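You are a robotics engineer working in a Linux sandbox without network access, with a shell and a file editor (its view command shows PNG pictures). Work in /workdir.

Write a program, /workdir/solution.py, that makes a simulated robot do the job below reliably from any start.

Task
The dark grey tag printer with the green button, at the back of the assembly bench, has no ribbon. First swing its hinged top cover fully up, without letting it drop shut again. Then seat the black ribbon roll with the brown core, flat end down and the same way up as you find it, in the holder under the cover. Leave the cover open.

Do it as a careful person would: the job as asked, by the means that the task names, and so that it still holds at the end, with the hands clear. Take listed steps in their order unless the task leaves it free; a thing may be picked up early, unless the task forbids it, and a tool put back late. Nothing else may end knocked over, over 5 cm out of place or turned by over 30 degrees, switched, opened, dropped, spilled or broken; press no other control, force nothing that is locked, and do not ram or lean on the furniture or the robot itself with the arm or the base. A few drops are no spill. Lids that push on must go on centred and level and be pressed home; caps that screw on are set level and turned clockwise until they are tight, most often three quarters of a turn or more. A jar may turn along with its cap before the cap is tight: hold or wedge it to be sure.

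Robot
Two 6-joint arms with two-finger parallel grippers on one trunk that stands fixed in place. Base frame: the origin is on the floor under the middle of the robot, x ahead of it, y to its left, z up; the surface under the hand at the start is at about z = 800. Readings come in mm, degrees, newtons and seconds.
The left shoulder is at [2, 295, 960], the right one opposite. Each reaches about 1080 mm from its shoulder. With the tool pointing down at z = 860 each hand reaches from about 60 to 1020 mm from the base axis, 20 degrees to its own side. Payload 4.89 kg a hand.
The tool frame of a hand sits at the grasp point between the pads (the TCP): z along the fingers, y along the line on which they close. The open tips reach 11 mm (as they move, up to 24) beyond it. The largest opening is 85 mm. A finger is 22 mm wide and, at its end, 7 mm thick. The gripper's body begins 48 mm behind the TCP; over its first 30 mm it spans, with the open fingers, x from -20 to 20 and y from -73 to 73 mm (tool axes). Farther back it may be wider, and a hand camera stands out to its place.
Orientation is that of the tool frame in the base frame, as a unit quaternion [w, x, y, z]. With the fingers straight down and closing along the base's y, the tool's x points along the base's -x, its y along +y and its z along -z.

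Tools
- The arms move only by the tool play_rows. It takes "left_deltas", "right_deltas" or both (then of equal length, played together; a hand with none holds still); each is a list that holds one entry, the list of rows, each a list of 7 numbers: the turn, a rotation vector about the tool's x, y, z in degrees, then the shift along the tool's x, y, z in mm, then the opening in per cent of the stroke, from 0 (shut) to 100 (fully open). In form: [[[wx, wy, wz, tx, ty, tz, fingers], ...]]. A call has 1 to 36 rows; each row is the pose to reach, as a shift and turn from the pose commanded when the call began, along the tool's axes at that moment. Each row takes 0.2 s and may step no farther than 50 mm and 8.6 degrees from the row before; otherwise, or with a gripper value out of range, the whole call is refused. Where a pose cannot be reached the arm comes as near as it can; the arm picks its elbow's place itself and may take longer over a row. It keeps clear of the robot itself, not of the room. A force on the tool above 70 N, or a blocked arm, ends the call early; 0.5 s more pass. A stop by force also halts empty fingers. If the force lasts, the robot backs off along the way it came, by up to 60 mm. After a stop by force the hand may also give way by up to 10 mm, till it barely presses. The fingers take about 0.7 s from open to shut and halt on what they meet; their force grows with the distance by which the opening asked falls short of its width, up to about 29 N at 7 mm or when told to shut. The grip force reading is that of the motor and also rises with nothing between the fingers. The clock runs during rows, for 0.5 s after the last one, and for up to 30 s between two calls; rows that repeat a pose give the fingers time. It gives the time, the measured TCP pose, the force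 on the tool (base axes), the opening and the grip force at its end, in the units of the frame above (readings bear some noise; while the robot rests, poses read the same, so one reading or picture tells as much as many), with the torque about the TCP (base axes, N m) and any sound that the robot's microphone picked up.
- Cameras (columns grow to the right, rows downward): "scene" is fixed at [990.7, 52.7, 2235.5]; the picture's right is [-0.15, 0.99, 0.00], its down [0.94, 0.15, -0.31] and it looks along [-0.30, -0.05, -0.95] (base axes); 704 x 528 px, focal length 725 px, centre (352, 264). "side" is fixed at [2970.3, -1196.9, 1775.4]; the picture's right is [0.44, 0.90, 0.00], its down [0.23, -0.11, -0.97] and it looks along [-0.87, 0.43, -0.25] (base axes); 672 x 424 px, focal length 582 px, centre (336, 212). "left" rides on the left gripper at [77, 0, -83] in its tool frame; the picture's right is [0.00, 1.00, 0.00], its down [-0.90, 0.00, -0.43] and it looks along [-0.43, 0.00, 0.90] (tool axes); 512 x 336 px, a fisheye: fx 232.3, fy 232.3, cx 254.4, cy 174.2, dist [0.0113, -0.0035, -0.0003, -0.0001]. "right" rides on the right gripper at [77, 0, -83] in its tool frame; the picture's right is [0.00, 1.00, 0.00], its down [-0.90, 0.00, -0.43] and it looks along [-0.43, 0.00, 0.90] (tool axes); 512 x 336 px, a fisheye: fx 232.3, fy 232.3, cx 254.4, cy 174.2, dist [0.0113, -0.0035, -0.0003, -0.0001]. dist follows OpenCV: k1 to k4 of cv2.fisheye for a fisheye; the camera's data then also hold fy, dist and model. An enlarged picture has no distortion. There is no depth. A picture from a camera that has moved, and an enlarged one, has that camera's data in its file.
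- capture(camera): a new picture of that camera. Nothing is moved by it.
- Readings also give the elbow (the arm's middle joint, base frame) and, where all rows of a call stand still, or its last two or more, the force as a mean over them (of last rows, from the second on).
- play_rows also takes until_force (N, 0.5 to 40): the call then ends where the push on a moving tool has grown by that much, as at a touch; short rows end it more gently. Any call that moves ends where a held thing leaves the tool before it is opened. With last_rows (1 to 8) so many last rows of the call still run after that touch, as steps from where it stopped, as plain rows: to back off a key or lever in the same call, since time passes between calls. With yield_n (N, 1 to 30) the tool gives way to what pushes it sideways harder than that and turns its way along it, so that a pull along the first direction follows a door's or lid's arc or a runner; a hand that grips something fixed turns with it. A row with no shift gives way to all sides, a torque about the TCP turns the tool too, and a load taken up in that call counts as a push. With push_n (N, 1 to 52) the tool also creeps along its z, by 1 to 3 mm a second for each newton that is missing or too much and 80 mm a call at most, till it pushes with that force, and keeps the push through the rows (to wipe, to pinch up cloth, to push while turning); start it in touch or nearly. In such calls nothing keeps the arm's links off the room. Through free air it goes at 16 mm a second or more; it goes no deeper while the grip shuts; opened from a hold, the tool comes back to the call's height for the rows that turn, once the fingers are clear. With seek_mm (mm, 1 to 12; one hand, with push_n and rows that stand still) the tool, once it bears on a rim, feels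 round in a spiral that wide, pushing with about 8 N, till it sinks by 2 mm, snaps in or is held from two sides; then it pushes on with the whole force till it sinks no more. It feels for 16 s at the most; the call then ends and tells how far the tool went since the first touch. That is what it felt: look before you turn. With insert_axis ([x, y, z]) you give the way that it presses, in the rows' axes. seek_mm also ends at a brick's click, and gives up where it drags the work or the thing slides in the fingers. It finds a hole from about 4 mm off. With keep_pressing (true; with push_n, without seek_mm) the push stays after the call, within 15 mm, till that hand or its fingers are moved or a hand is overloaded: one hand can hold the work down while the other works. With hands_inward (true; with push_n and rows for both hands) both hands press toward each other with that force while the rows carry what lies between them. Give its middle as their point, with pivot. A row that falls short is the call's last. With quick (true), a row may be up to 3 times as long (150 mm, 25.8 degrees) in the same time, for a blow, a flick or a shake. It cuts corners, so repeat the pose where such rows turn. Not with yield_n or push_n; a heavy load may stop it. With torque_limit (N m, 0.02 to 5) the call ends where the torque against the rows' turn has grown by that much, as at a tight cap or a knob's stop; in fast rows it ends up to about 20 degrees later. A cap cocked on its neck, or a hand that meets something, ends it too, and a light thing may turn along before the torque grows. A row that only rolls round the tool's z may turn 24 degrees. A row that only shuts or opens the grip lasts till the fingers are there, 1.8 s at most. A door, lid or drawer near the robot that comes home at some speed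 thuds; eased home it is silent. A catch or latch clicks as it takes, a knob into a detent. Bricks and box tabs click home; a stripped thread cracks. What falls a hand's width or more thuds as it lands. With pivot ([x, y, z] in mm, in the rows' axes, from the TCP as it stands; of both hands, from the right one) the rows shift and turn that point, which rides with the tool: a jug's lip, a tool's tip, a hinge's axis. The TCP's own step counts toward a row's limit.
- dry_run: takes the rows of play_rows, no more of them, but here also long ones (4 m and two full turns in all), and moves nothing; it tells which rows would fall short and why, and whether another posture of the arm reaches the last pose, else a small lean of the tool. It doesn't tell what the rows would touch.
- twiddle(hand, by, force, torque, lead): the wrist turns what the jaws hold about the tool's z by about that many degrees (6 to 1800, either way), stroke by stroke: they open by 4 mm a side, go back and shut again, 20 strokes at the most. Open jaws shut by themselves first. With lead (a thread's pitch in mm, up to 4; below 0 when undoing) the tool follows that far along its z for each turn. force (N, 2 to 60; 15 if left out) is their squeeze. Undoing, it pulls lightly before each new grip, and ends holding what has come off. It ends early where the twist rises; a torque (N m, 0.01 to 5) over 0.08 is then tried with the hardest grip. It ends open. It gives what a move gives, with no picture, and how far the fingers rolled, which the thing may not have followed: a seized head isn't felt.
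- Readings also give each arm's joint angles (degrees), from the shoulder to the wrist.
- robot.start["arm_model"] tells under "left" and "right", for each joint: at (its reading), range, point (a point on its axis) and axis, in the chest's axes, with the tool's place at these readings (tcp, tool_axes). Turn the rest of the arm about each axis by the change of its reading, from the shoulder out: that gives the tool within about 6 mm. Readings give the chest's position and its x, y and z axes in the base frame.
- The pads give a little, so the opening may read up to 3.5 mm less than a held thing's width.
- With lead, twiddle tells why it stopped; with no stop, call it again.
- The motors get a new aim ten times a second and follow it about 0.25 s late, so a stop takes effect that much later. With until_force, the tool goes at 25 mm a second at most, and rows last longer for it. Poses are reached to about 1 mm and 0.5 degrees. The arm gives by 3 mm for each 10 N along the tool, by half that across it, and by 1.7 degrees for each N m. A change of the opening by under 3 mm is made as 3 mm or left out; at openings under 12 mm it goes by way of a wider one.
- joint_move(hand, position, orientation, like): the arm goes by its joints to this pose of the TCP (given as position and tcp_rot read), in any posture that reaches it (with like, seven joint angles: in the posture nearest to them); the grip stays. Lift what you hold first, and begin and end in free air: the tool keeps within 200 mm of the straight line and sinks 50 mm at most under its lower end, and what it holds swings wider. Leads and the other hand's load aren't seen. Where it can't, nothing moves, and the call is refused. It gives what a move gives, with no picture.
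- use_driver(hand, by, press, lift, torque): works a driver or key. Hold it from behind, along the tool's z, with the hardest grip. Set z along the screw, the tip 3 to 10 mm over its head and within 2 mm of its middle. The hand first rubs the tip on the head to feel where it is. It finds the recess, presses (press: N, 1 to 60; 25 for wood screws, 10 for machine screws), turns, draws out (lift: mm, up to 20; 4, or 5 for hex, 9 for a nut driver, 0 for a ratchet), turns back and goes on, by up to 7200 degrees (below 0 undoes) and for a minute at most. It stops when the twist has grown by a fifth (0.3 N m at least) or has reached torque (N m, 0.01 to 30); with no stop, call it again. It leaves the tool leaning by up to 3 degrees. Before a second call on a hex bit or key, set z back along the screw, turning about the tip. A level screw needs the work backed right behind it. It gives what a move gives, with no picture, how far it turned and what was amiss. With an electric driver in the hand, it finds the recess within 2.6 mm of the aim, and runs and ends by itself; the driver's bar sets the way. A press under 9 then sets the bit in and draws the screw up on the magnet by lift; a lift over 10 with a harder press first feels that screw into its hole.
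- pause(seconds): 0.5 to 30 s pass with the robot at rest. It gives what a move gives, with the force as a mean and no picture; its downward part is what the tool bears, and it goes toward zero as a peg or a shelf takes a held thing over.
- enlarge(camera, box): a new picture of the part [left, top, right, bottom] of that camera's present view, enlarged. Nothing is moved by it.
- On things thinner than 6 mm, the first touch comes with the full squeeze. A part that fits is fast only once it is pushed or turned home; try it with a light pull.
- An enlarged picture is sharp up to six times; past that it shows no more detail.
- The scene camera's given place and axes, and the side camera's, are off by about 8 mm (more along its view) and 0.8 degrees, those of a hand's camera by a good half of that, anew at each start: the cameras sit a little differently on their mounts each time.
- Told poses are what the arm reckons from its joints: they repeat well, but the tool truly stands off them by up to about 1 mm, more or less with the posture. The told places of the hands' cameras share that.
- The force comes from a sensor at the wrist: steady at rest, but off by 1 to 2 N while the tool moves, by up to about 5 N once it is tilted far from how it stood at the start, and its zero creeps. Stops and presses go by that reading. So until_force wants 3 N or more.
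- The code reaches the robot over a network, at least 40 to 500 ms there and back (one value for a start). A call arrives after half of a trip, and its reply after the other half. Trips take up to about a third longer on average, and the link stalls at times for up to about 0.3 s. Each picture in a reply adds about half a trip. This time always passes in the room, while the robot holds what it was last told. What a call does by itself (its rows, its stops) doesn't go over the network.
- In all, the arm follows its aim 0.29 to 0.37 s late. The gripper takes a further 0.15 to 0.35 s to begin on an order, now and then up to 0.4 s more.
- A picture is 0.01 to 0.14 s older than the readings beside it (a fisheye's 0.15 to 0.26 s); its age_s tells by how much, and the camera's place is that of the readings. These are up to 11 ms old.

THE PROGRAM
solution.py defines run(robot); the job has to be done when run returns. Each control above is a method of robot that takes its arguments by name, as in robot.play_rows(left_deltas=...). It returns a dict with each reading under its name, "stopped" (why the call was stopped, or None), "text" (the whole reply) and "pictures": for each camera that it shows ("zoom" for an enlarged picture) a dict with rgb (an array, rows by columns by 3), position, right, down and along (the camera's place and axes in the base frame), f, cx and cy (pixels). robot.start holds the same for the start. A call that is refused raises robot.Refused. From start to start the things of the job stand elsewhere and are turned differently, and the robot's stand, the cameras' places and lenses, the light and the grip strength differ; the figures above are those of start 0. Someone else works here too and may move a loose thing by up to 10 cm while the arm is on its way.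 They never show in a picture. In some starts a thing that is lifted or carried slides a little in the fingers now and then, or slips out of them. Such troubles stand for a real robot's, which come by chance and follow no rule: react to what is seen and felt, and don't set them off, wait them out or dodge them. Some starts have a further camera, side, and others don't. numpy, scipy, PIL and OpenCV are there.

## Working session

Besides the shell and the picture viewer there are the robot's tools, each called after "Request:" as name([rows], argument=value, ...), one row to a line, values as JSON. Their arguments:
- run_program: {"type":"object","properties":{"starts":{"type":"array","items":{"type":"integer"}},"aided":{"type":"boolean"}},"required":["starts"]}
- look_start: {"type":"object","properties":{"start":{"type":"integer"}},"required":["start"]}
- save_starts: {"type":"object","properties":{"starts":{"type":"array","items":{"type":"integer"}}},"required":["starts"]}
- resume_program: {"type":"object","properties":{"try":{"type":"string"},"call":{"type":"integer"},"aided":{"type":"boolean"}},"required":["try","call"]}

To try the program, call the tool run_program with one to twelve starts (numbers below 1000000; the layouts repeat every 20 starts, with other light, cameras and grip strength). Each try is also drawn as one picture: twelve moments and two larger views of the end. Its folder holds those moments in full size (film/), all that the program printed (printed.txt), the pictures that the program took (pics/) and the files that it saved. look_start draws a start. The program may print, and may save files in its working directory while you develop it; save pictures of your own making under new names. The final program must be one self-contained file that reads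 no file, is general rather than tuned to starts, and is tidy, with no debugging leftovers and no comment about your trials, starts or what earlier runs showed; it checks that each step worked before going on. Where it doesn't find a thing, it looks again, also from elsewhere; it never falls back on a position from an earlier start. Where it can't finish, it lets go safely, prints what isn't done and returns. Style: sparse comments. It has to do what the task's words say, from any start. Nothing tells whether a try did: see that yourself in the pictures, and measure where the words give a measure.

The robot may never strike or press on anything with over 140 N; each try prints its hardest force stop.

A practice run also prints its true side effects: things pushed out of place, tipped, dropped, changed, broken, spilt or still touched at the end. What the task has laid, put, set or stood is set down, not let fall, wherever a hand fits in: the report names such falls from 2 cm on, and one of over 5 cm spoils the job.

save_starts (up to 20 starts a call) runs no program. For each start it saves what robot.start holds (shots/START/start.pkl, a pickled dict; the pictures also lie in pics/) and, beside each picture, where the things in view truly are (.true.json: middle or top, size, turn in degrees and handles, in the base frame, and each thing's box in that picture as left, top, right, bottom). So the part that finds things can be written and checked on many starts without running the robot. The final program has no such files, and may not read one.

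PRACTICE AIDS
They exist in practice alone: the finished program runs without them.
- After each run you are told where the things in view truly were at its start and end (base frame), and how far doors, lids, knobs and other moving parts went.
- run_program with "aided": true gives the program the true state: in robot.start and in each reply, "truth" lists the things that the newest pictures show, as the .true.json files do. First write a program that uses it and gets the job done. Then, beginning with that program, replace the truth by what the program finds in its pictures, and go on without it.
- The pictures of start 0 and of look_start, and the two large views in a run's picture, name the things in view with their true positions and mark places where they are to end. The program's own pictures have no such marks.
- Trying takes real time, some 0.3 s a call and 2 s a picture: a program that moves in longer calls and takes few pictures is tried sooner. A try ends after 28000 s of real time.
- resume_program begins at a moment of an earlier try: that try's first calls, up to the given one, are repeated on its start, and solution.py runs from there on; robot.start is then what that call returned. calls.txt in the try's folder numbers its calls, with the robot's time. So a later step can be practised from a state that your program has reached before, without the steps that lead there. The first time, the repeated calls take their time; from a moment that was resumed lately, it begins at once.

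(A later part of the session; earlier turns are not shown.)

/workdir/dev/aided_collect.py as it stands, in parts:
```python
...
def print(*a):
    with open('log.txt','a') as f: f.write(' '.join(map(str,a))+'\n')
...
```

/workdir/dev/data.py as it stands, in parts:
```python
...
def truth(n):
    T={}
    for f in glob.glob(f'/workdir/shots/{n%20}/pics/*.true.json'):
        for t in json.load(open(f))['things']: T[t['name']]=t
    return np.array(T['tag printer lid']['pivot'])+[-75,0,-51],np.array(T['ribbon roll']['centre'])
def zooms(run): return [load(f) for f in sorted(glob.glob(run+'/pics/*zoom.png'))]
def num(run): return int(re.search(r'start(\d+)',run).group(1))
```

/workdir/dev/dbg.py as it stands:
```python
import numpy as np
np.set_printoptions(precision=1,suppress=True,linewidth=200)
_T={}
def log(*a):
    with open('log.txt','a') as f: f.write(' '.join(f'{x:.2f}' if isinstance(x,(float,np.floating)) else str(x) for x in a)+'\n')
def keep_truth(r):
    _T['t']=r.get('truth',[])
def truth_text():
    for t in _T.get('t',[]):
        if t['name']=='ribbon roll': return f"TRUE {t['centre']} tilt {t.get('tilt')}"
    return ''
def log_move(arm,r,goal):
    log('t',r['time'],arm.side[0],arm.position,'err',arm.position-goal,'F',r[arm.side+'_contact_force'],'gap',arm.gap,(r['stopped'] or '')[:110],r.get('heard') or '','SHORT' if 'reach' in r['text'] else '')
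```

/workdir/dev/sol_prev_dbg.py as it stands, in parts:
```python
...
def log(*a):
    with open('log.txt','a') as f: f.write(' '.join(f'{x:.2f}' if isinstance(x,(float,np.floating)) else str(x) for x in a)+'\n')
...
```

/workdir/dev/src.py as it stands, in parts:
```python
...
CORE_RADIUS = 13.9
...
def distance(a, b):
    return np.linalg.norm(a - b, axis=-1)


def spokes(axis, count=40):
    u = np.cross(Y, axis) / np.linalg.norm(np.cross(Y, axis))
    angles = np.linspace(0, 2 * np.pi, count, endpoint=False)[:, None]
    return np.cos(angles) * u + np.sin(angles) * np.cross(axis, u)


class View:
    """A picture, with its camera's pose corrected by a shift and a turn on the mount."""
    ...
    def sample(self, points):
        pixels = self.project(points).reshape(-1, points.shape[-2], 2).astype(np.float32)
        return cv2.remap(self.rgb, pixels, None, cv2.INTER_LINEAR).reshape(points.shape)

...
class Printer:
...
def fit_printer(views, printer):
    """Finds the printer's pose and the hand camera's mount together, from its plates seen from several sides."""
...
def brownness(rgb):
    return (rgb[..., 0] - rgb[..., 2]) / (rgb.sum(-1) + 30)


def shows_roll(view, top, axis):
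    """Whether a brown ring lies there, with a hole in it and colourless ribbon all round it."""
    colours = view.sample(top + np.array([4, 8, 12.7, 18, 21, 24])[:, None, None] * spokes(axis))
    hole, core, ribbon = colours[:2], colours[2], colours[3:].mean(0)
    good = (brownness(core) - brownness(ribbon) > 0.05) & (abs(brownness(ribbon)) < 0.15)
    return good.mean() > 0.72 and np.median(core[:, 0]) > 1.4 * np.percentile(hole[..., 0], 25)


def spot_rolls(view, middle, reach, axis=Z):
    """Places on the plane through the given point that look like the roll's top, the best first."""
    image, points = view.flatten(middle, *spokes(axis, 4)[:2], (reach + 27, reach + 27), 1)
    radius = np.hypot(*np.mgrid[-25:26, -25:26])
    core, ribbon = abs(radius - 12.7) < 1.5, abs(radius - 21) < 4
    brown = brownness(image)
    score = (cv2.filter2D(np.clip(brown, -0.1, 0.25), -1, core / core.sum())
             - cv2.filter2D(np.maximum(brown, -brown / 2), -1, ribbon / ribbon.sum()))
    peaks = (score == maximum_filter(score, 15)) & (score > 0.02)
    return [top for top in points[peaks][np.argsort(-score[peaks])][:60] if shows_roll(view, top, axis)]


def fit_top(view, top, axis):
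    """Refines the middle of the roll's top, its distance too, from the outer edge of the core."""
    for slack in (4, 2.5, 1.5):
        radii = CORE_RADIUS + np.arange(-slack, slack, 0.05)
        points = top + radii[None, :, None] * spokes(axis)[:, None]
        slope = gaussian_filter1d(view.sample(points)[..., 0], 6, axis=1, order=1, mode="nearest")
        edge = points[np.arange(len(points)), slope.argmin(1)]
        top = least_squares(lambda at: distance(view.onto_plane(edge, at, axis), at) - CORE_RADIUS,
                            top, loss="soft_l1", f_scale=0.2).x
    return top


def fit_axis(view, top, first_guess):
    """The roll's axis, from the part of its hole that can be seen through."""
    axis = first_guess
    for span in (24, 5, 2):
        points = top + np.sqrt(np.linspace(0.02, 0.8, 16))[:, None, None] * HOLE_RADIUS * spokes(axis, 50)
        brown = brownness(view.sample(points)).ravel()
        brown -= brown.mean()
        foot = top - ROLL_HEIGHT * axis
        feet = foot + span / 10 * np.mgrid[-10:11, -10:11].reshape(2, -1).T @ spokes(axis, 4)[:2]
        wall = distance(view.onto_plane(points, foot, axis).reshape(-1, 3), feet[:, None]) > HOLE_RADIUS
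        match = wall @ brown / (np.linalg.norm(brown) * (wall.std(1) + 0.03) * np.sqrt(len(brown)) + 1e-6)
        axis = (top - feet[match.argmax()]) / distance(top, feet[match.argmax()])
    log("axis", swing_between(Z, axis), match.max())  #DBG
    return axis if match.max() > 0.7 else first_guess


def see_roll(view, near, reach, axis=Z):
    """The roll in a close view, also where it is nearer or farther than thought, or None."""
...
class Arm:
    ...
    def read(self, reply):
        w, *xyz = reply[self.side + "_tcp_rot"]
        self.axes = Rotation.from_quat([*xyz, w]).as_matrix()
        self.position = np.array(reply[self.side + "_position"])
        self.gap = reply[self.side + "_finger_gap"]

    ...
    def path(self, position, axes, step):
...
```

```bash
cd /workdir/runs; for s in 123 130 127; do echo == $s; grep -E "^(roll|no roll|axis|foot|cover|fit)|SHORT" 011_start$s/log.txt | cut -c1-160; done
```

```text
== 123
fit [894.8  25.1 903.3  -0.1  -0.3  -0.1  -3.   -0.2  -0.5   0. ] [0.2 0.2 0.2 0.1 0.2 0.2 0.1 0.2 0.1]
cover 40 0.45
cover 100 0.54
axis [ 0.6  0.  -0. ] 0.67
roll [ 336.  -209.7  840.6] 1 TRUE [336.0, -210.0, 820.0] tilt 0
axis [-0.3  0.   0. ] 0.74
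roll [ 336.  -209.9  841. ] 1 TRUE [336.0, -210.0, 820.0] tilt 0
axis [-0.3  0.   0. ] 0.82
roll [ 336.2 -210.1  840.8] 1 TRUE [336.0, -210.0, 820.0] tilt 0
axis [-0.3  0.3  0. ] 0.84
roll [ 336.2 -210.4  840.5] 1 TRUE [336.0, -210.0, 820.0] tilt 0
axis [ 0.3  0.4 -0. ] 0.91
roll [ 894.3   24.4 1009.4] 1 TRUE [895.0, 25.0, 989.0] tilt 0
axis [ 0.6  0.1 -0. ] 0.90
roll [895.2  24.  967. ] 1 TRUE [896.0, 24.0, 947.0] tilt 0
axis [ 0.4  0.3 -0. ] 0.89
roll [894.7  25.3 961.6] 1 TRUE [895.0, 25.0, 941.0] tilt 0
foot [-0.  -0.1  0.2] False
axis [ 0.4 -0.4  0. ] 0.89
roll [894.7  24.5 943.9] 0.89 TRUE [895.0, 25.0, 923.0] tilt 0
cover 100 0.52
t 128.80 l [ 528.3  237.5 1229.5] err [ 78.3 -62.5 -20.5] F [2.1, -2.3, -0.2] gap 85.20   SHORT
== 130
fit [894.6  24.1 903.3   0.   -2.4   5.8   1.9  -0.3  -0.2   0.1] [0.1 0.2 0.2 0.1 0.1 0.1 0.2 0.1 0.2]
cover 39 0.45
cover 100 0.57
axis [-1.7 -0.1  0. ] 0.53
roll [ 336.6 -178.1  841.9] 1 TRUE [337.0, -178.0, 820.0] tilt 0
axis [0. 0. 0.] 0.74
roll [ 336.6 -178.2  841.1] 1 TRUE [337.0, -178.0, 820.0] tilt 0
axis [0.  0.3 0. ] 0.84
roll [ 336.6 -178.5  840.6] 1 TRUE [337.0, -178.0, 820.0] tilt 0
t 86.10 l [ 334.1 -182.3  842.7] err [-0.5 -0.3  3.2] F [1.2, -1.4, 0.4] gap 85.20   SHORT
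axis [-0.6  0.   0. ] 0.86
roll [ 336.5 -178.3  840.4] 1 TRUE [337.0, -178.0, 820.0] tilt 0
axis [0.  0.7 0. ] 0.91
roll [ 895.2   24.8 1005.5] 1 TRUE [895.0, 25.0, 985.0] tilt 0
axis [-0.3  0.1  0. ] 0.90
roll [895.3  23.9 967.7] 1 TRUE [896.0, 24.0, 947.0] tilt 0
axis [0.  0.3 0. ] 0.88
roll [894.6  24.  961. ] 1 TRUE [895.0, 25.0, 941.0] tilt 0
foot [-0.  -0.   0.4] False
axis [ 0.1 -0.7  0. ] 0.89
roll [894.4  24.4 943.9] 0.79 TRUE [895.0, 25.0, 923.0] tilt 0
cover 100 0.57
t 119.80 l [ 529.2  240.  1228.6] err [ 79.2 -60.  -21.4] F [1.2, -2.1, 0.6] gap 85.20   SHORT
== 127
fit [844.7 -25.7 903.2  -0.4   5.5  -4.3   5.5  -0.1   0.3  -0.3] [0.3 0.2 0.2 0.1 0.2 0.2 0.2 0.3 0.2]
cover 40 0.41
cover 99 0.51
axis [-0.1  0.4  0. ] 0.79
roll [305.5  81.  840.8] 1 TRUE [306.0, 81.0, 820.0] tilt 0
axis [-0.1  0.7  0. ] 0.83
roll [305.3  80.9 840.4] 1 TRUE [306.0, 81.0, 820.0] tilt 0
axis [ 0.1  0.7 -0. ] 0.86
roll [305.4  80.9 840.1] 1 TRUE [306.0, 81.0, 820.0] tilt 0
axis [-0.1  0.7  0. ] 0.88
roll [305.2  81.1 840. ] 1 TRUE [306.0, 81.0, 820.0] tilt 0
axis [ 0.3  0.4 -0. ] 0.91
roll [ 844.4  -25.4 1008.4] 1 TRUE [845.0, -25.0, 989.0] tilt 0
axis [0. 1. 0.] 0.91
roll [844.2 -25.4 966.8] 1 TRUE [845.0, -25.0, 947.0] tilt 0
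axis [ 0.6  0.7 -0. ] 0.90
roll [845.4 -25.8 961.4] 1 TRUE [846.0, -26.0, 942.0] tilt 0
foot [ 0.4 -0.4 -0.3] False
axis [-0.3 -0.1  0. ] 0.88
roll [845.3 -27.3 943.8] 0.79 TRUE [846.0, -27.0, 923.0] tilt 0
cover 99 0.51
t 133.90 r [ 514.7 -241.1 1230.3] err [ 64.7  58.9 -19.7] F [0.4, -1.1, 0.0] gap 85.30   SHORT
```

```bash
cd /workdir/runs/011_start132; ls pics | grep png; cat ../../dev/data.py; cat ../../dev/sheet.py; cat /tmp/t11.py
```

```text
000_left.png
000_right.png
000_scene.png
000_side.png
005_zoom.png
009_zoom.png
013_zoom.png
017_zoom.png
031_zoom.png
042_zoom.png
044_scene.png
049_zoom.png
054_zoom.png
058_zoom.png
062_zoom.png
071_zoom.png
075_zoom.png
078_zoom.png
087_zoom.png
091_zoom.png
095_zoom.png
099_zoom.png
102_zoom.png
107_zoom.png
110_zoom.png
114_zoom.png
120_zoom.png
123_zoom.png
126_zoom.png
134_zoom.png
138_zoom.png
import json,glob,cv2,numpy as np,re
def load(f):
    c=json.load(open(f.replace('.png','.json')))
    for k in('position','right','down','along'): c[k]=np.array(c[k],float)
    c['rgb']=cv2.imread(f)[...,::-1].copy();c['file']=f;return c
def truth(n):
    T={}
    for f in glob.glob(f'/workdir/shots/{n%20}/pics/*.true.json'):
        for t in json.load(open(f))['things']: T[t['name']]=t
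    return np.array(T['tag printer lid']['pivot'])+[-75,0,-51],np.array(T['ribbon roll']['centre'])
def zooms(run): return [load(f) for f in sorted(glob.glob(run+'/pics/*zoom.png'))]
def num(run): return int(re.search(r'start(\d+)',run).group(1))
import sys,cv2,glob,numpy as np
def sheet(fs,cols=4,s=400,out='/tmp/m.png'):
    ims=[]
    for f in fs:
        i=cv2.imread(f) if isinstance(f,str) else f
        k=s/max(i.shape[:2]);i=cv2.resize(i,None,fx=k,fy=k,interpolation=cv2.INTER_AREA)
        c=np.zeros((s,s,3),np.uint8);c[:i.shape[0],:i.shape[1]]=i[:s,:s]
        if isinstance(f,str): cv2.putText(c,f.split('/')[-3][-7:]+' '+f.split('/')[-1][:3],(3,12),0,.45,(0,255,255),1)
        ims.append(c)
    while len(ims)%cols: ims.append(ims[0]*0)
    cv2.imwrite(out,np.vstack([np.hstack(ims[k:k+cols]) for k in range(0,len(ims),cols)]))
if __name__=='__main__':
    sheet(sys.argv[3:],int(sys.argv[1]),int(sys.argv[2]))
import sys;sys.path.insert(0,'/workdir/dev')
from data import *
import src,time
from src import *
np.set_printoptions(precision=1,suppress=True,linewidth=250)
L=[]
src.log=lambda *a:L.append(a)
for r in sorted(glob.glob('/workdir/runs/009*')+glob.glob('/workdir/runs/010*')):
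    S,c=truth(num(r));Zs=zooms(r)
    if num(r)==108: Zs=Zs[4:]
    p,m=fit_printer([View(z) for z in Zs[:4]],Printer(S+[3,3,0],0))
    lines=[l for l in open(r+'/log.txt') if l.startswith('roll') or l.startswith('no roll')]
    out=[];t0=time.time()
    for l,z in zip(lines,Zs[6:-1]):
        t=np.array(eval(re.search(r'TRUE (\[.*?\])',l).group(1)))+20*Z
        v=View(z,m);ro=see_roll(v,t,130)
        out.append('None' if ro is None else f'{distance(v.eye,t):.0f}:{L[-2][1][0]:.0f},{L[-2][1][1]:.0f}({L[-2][2]:.2f}){"!" if distance(ro.top,t)>6 else ""}')
    cs=[]
    for k in (0,2,4,5,-1):
        a=cover_angle(View(Zs[k],m),p);cs.append(f'{L[-1][1]}({L[-1][2]:.2f})')
    print(num(r),' '.join(out),'|',*cs)
```

```bash
cd /workdir/runs/011_start132; python3 ../../dev/sheet.py 3 450 $PWD/pics/{087,091,095,099,107,134}_zoom.png
```

```text
(no output)
```

View /tmp/m.png

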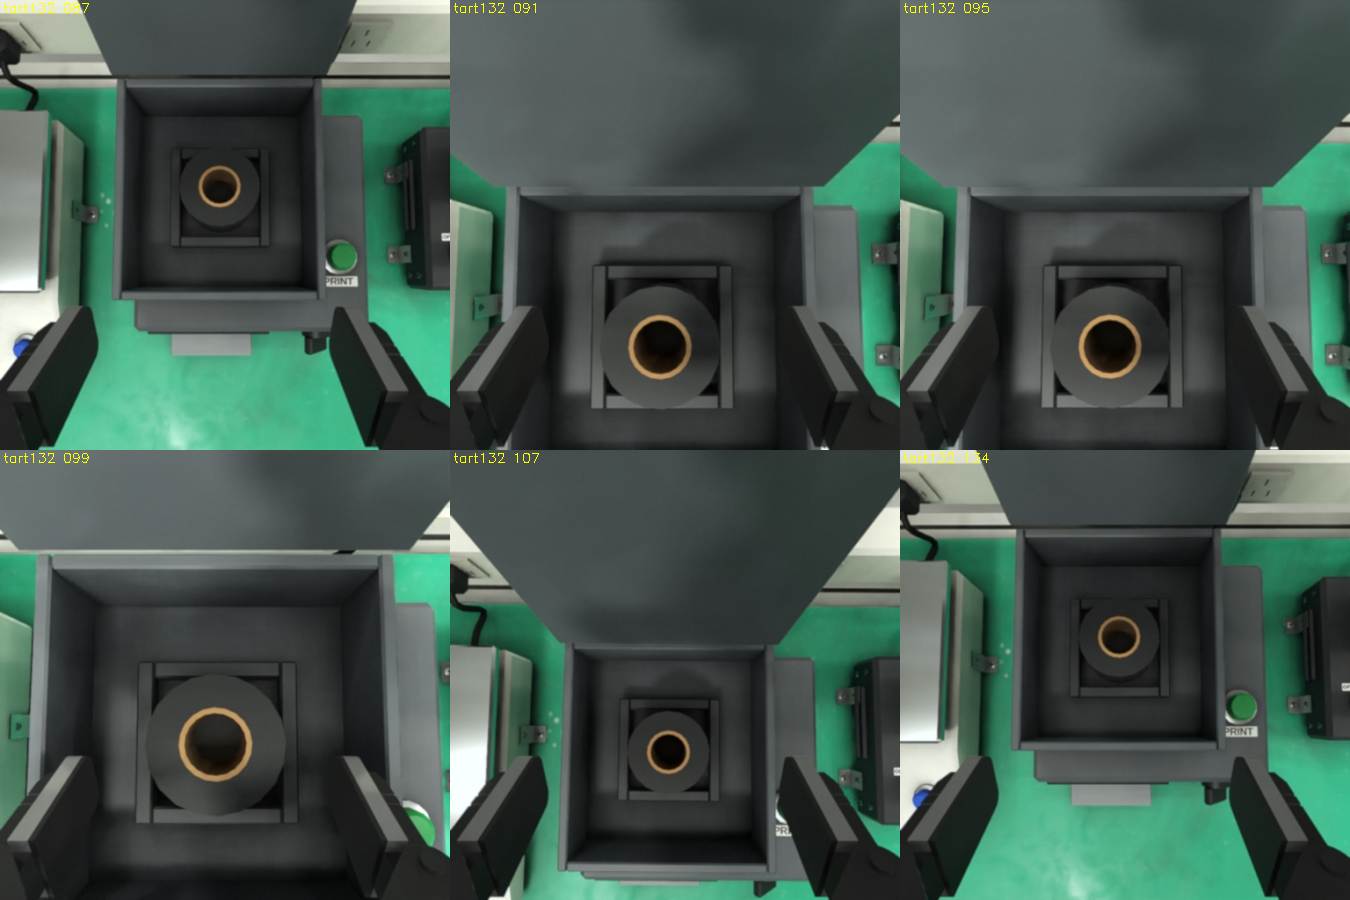

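```bash
cd /workdir/dev; python3 - <<'E'
s=open('src.py').read()
old=s[s.index('def shows_roll'):s.index('def spot_rolls')]
new='''def shows_roll(view, top, axis):
    """Whether a brown ring lies there, with a hole in it and colourless ribbon all round it."""
    colours = view.sample(top + np.array([4, 8, 12.7, 15.5, 18, 21, 24])[:, None, None] * spokes(axis))
    hole, core, ribbon = colours[:2], colours[2], colours[4:].mean(0)
    good = (brownness(core) - brownness(ribbon) > 0.05) & (abs(brownness(ribbon)) < 0.15)
    warmth = np.mean(colours[2:, :, 0] - colours[2:, :, 2], 1)
    return good.mean() > 0.72 and warmth.argmax() == 0 and np.median(core[:, 0]) > 1.4 * np.percentile(hole[..., 0], 25)


'''
s=s.replace(old,new)
open('src.py','w').write(s)
E
cat > /tmp/t12.py <<'E'
import sys;sys.path.insert(0,'/workdir/dev')
from data import *
import src,time
from src import *
from multiprocessing import Pool
np.set_printoptions(precision=1,suppress=True,linewidth=250)
src.log=lambda *a:None
def one(r):
    rng=np.random.default_rng(num(r))
    S,c=truth(num(r));Zs=zooms(r)
    if num(r)==108: Zs=Zs[4:]
    p,m=fit_printer([View(z) for z in Zs[:4]],Printer(S+[3,3,0],0))
    lines=[l for l in open(r+'/log.txt') if l.startswith('roll') or l.startswith('no roll')]
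    out=[];n=0
    for l,z in zip(lines,Zs[6:-1]):
        t=np.array(eval(re.search(r'TRUE (\[.*?\])',l).group(1)))+20*Z
        v=View(z,m)
        for k in (0.87,0.94,1,1.06,1.13,1.2,1.3,1.4,1.5,1.65):
            near=v.eye+(t-v.eye)*k+np.r_[rng.uniform(-20,20,2),0]
            ro=see_roll(v,near,130);n+=1
            if ro is None: out.append(f'{z["file"][-12:-9]} k{k} d{distance(v.eye,t):.0f} None')
            elif distance(ro.top,t)>6.5: out.append(f'{z["file"][-12:-9]} k{k} d{distance(v.eye,t):.0f} {ro.top-t}')
    return num(r),n,out
with Pool(8) as P:
    for a in P.imap(one,sorted(glob.glob('/workdir/runs/009*')+glob.glob('/workdir/runs/01[01]*'))): print(*a)
E
nproc; time python3 /tmp/t12.py
```

```text
2/workdir/dev/src.py:97: RuntimeWarning: invalid value encountered in divide
  return self.eye + rays * ((origin - self.eye) @ normal / (rays @ normal))[..., None]
/workdir/dev/src.py:97: RuntimeWarning: divide by zero encountered in divide
  return self.eye + rays * ((origin - self.eye) @ normal / (rays @ normal))[..., None]
/workdir/dev/src.py:97: RuntimeWarning: invalid value encountered in multiply
  return self.eye + rays * ((origin - self.eye) @ normal / (rays @ normal))[..., None]
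/workdir/dev/src.py:97: RuntimeWarning: invalid value encountered in divide
  return self.eye + rays * ((origin - self.eye) @ normal / (rays @ normal))[..., None]
/workdir/dev/src.py:97: RuntimeWarning: divide by zero encountered in divide
  return self.eye + rays * ((origin - self.eye) @ normal / (rays @ normal))[..., None]
/workdir/dev/src.py:97: RuntimeWarning: invalid value encountered in multiply
  return self.eye + rays * ((origin - self.eye) @ normal / (rays @ normal))[..., None]
/workdir/dev/src.py:97: RuntimeWarning: invalid value encountered in divide
  return self.eye + rays * ((origin - self.eye) @ normal / (rays @ normal))[..., None]
/workdir/dev/src.py:97: RuntimeWarning: divide by zero encountered in divide
  return self.eye + rays * ((origin - self.eye) @ normal / (rays @ normal))[..., None]
/workdir/dev/src.py:97: RuntimeWarning: invalid value encountered in multiply
  return self.eye + rays * ((origin - self.eye) @ normal / (rays @ normal))[..., None]
multiprocessing.pool.RemoteTraceback: 
"""
Traceback (most recent call last):
  File "/tmp/t12.py", line 20, in one
    ro=see_roll(v,near,130);n+=1
  File "/workdir/dev/src.py", line 270, in see_roll
    top = fit_top(view, spot, axis)
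  File "/workdir/dev/src.py", line 245, in fit_top
    top = least_squares(lambda at: distance(view.onto_plane(edge, at, axis), at) - CORE_RADIUS,
          ~~~~~~~~~~~~~^^^^^^^^^^^^^^^^^^^^^^^^^^^^^^^^^^^^^^^^^^^^^^^^^^^^^^^^^^^^^^^^^^^^^^^^
ValueError: Residuals are not finite in the initial point.
"""

The above exception was the direct cause of the following exception:

Traceback (most recent call last):
  File "/tmp/t12.py", line 25, in <module>
    for a in P.imap(one,sorted(glob.glob('/workdir/runs/009*')+glob.glob('/workdir/runs/01[01]*'))): print(*a)
             ~~~~~~^^^^^^^^^^^^^^^^^^^^^^^^^^^^^^^^^^^^^^^^^^^^^^^^^^^^^^^^^^^^^^^^^^^^^^^^^^^^^^^^
ValueError: Residuals are not finite in the initial point.

real	0m18.951s
user	0m34.888s
sys	0m2.397s
```

```bash
cd /workdir/dev; python3 - <<'E'
s=open('src.py').read()
old=s[s.index('def fit_top'):s.index('def fit_axis')]
new='''def fit_top(view, top, axis):
    """Refines the middle of the roll's top, its distance too, from the outer edge of the core."""
    outward, plane = spokes(axis), spokes(axis, 4)[:2]
    for slack in (4, 2.5, 1.5):
        radii = CORE_RADIUS + np.arange(-slack, slack, 0.05)
        red = view.sample(top + radii[None, :, None] * outward[:, None])[..., 0]
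        edge = outward * radii[gaussian_filter1d(red, 6, axis=1, order=1, mode="nearest").argmin(1), None]
        *shift, radius = least_squares(lambda circle: distance(edge, circle[:2] @ plane) - circle[2],
                                       [0, 0, CORE_RADIUS], loss="soft_l1", f_scale=0.2).x
        top = view.eye + (top + shift @ plane - view.eye) * CORE_RADIUS / radius
    return top


'''
s=s.replace(old,new)
open('src.py','w').write(s)
E
sed -i 's/Pool(8)/Pool(2)/' /tmp/t12.py; time OMP_NUM_THREADS=1 python3 /tmp/t12.py
```

```text
0 110 ['057 k0.87 d165 None', '057 k0.94 d165 None', '057 k1 d165 None', '057 k1.06 d165 None', '057 k1.13 d165 None', '057 k1.2 d165 None', '057 k1.3 d165 None', '057 k1.4 d165 None', '057 k1.5 d165 None', '057 k1.65 d165 None']
21 120 ['057 k0.87 d181 None', '057 k0.94 d181 None', '057 k1 d181 None', '057 k1.06 d181 None', '057 k1.13 d181 None', '057 k1.2 d181 None', '057 k1.3 d181 None', '057 k1.4 d181 None', '057 k1.5 d181 None', '057 k1.65 d181 None', '061 k0.87 d271 None', '061 k0.94 d271 None', '061 k1 d271 None', '061 k1.06 d271 None', '061 k1.13 d271 None', '061 k1.2 d271 None', '061 k1.3 d271 None', '061 k1.4 d271 None', '061 k1.5 d271 None', '061 k1.65 d271 None', '094 k1.5 d119 [ -1.1  -0.8 -56.4]']
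32 80 []
102 80 ['075 k1.65 d118 [-0.   0.5 -9.8]']
103 120 ['058 k0.87 d388 None', '058 k0.94 d388 None', '058 k1 d388 None', '058 k1.06 d388 None', '058 k1.13 d388 None', '058 k1.2 d388 None', '058 k1.3 d388 None', '058 k1.4 d388 None', '058 k1.5 d388 None', '058 k1.65 d388 None']
104 80 ['074 k1.65 d112 [ -0.    0.7 -22.4]']
105 80 ['071 k1.3 d109 [ -1.7  -0.8 -21. ]']
106 110 ['049 k0.87 d320 [ 0.8 -1.5  9.3]', '049 k0.94 d320 [ 0.8 -1.5  9.2]', '049 k1 d320 [ 0.7 -1.5  9.1]', '049 k1.06 d320 [ 0.7 -1.5  9.1]', '049 k1.13 d320 [ 0.8 -1.5  9.2]', '049 k1.2 d320 [ 0.8 -1.5  9.2]', '049 k1.3 d320 [ 0.8 -1.5  9.2]', '049 k1.4 d320 [ 0.8 -1.5  9. ]', '049 k1.5 d320 [ 0.8 -1.5  9.2]', '049 k1.65 d320 [ 0.8 -1.5  9.2]']
107 80 ['073 k1.4 d103 [  0.1   2.5 -15. ]']
108 80 []
109 80 []
110 110 ['051 k0.87 d415 None', '051 k0.94 d415 None', '051 k1 d415 None', '051 k1.06 d415 None', '051 k1.13 d415 None', '051 k1.2 d415 None', '051 k1.3 d415 None', '051 k1.4 d415 None', '051 k1.5 d415 None', '051 k1.65 d415 None', '058 k0.87 d415 None', '058 k0.94 d415 None', '058 k1 d415 None', '058 k1.06 d415 None', '058 k1.13 d415 None', '058 k1.2 d415 None', '058 k1.3 d415 None', '058 k1.4 d415 None', '058 k1.5 d415 None', '058 k1.65 d415 None', '063 k0.87 d370 None', '063 k0.94 d370 None', '063 k1 d370 None', '063 k1.06 d370 None', '063 k1.13 d370 None', '063 k1.2 d370 None', '063 k1.3 d370 None', '063 k1.4 d370 None', '063 k1.5 d370 None', '063 k1.65 d370 None']
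111 110 ['083 k1.4 d118 [ -1.9  -1.1 -22.7]']
113 80 []
114 80 ['075 k1.3 d114 [ -2.8   2.2 -22.6]', '075 k1.4 d114 [ -2.3   0.6 -24.4]', '075 k1.5 d114 [ -3.3   2.4 -27.1]']
123 80 []
127 80 ['077 k1.3 d107 [ -3.   -0.1 -24.5]']
130 80 []
132 190 ['075 k1.3 d114 [ -3.9  -3.  -38.9]', '078 k1.2 d113 [ -3.1  -1.9 -34.5]', '078 k1.5 d113 [ -3.6  -2.4 -37. ]', '078 k1.65 d113 [ -2.7  -1.9 -29.8]', '114 k1.5 d113 [ -8.3  -5.4 -53. ]', '126 k1.5 d113 [ -2.5   1.  -34.8]']
real	1m33.425s
user	2m43.042s
sys	0m9.140s
```

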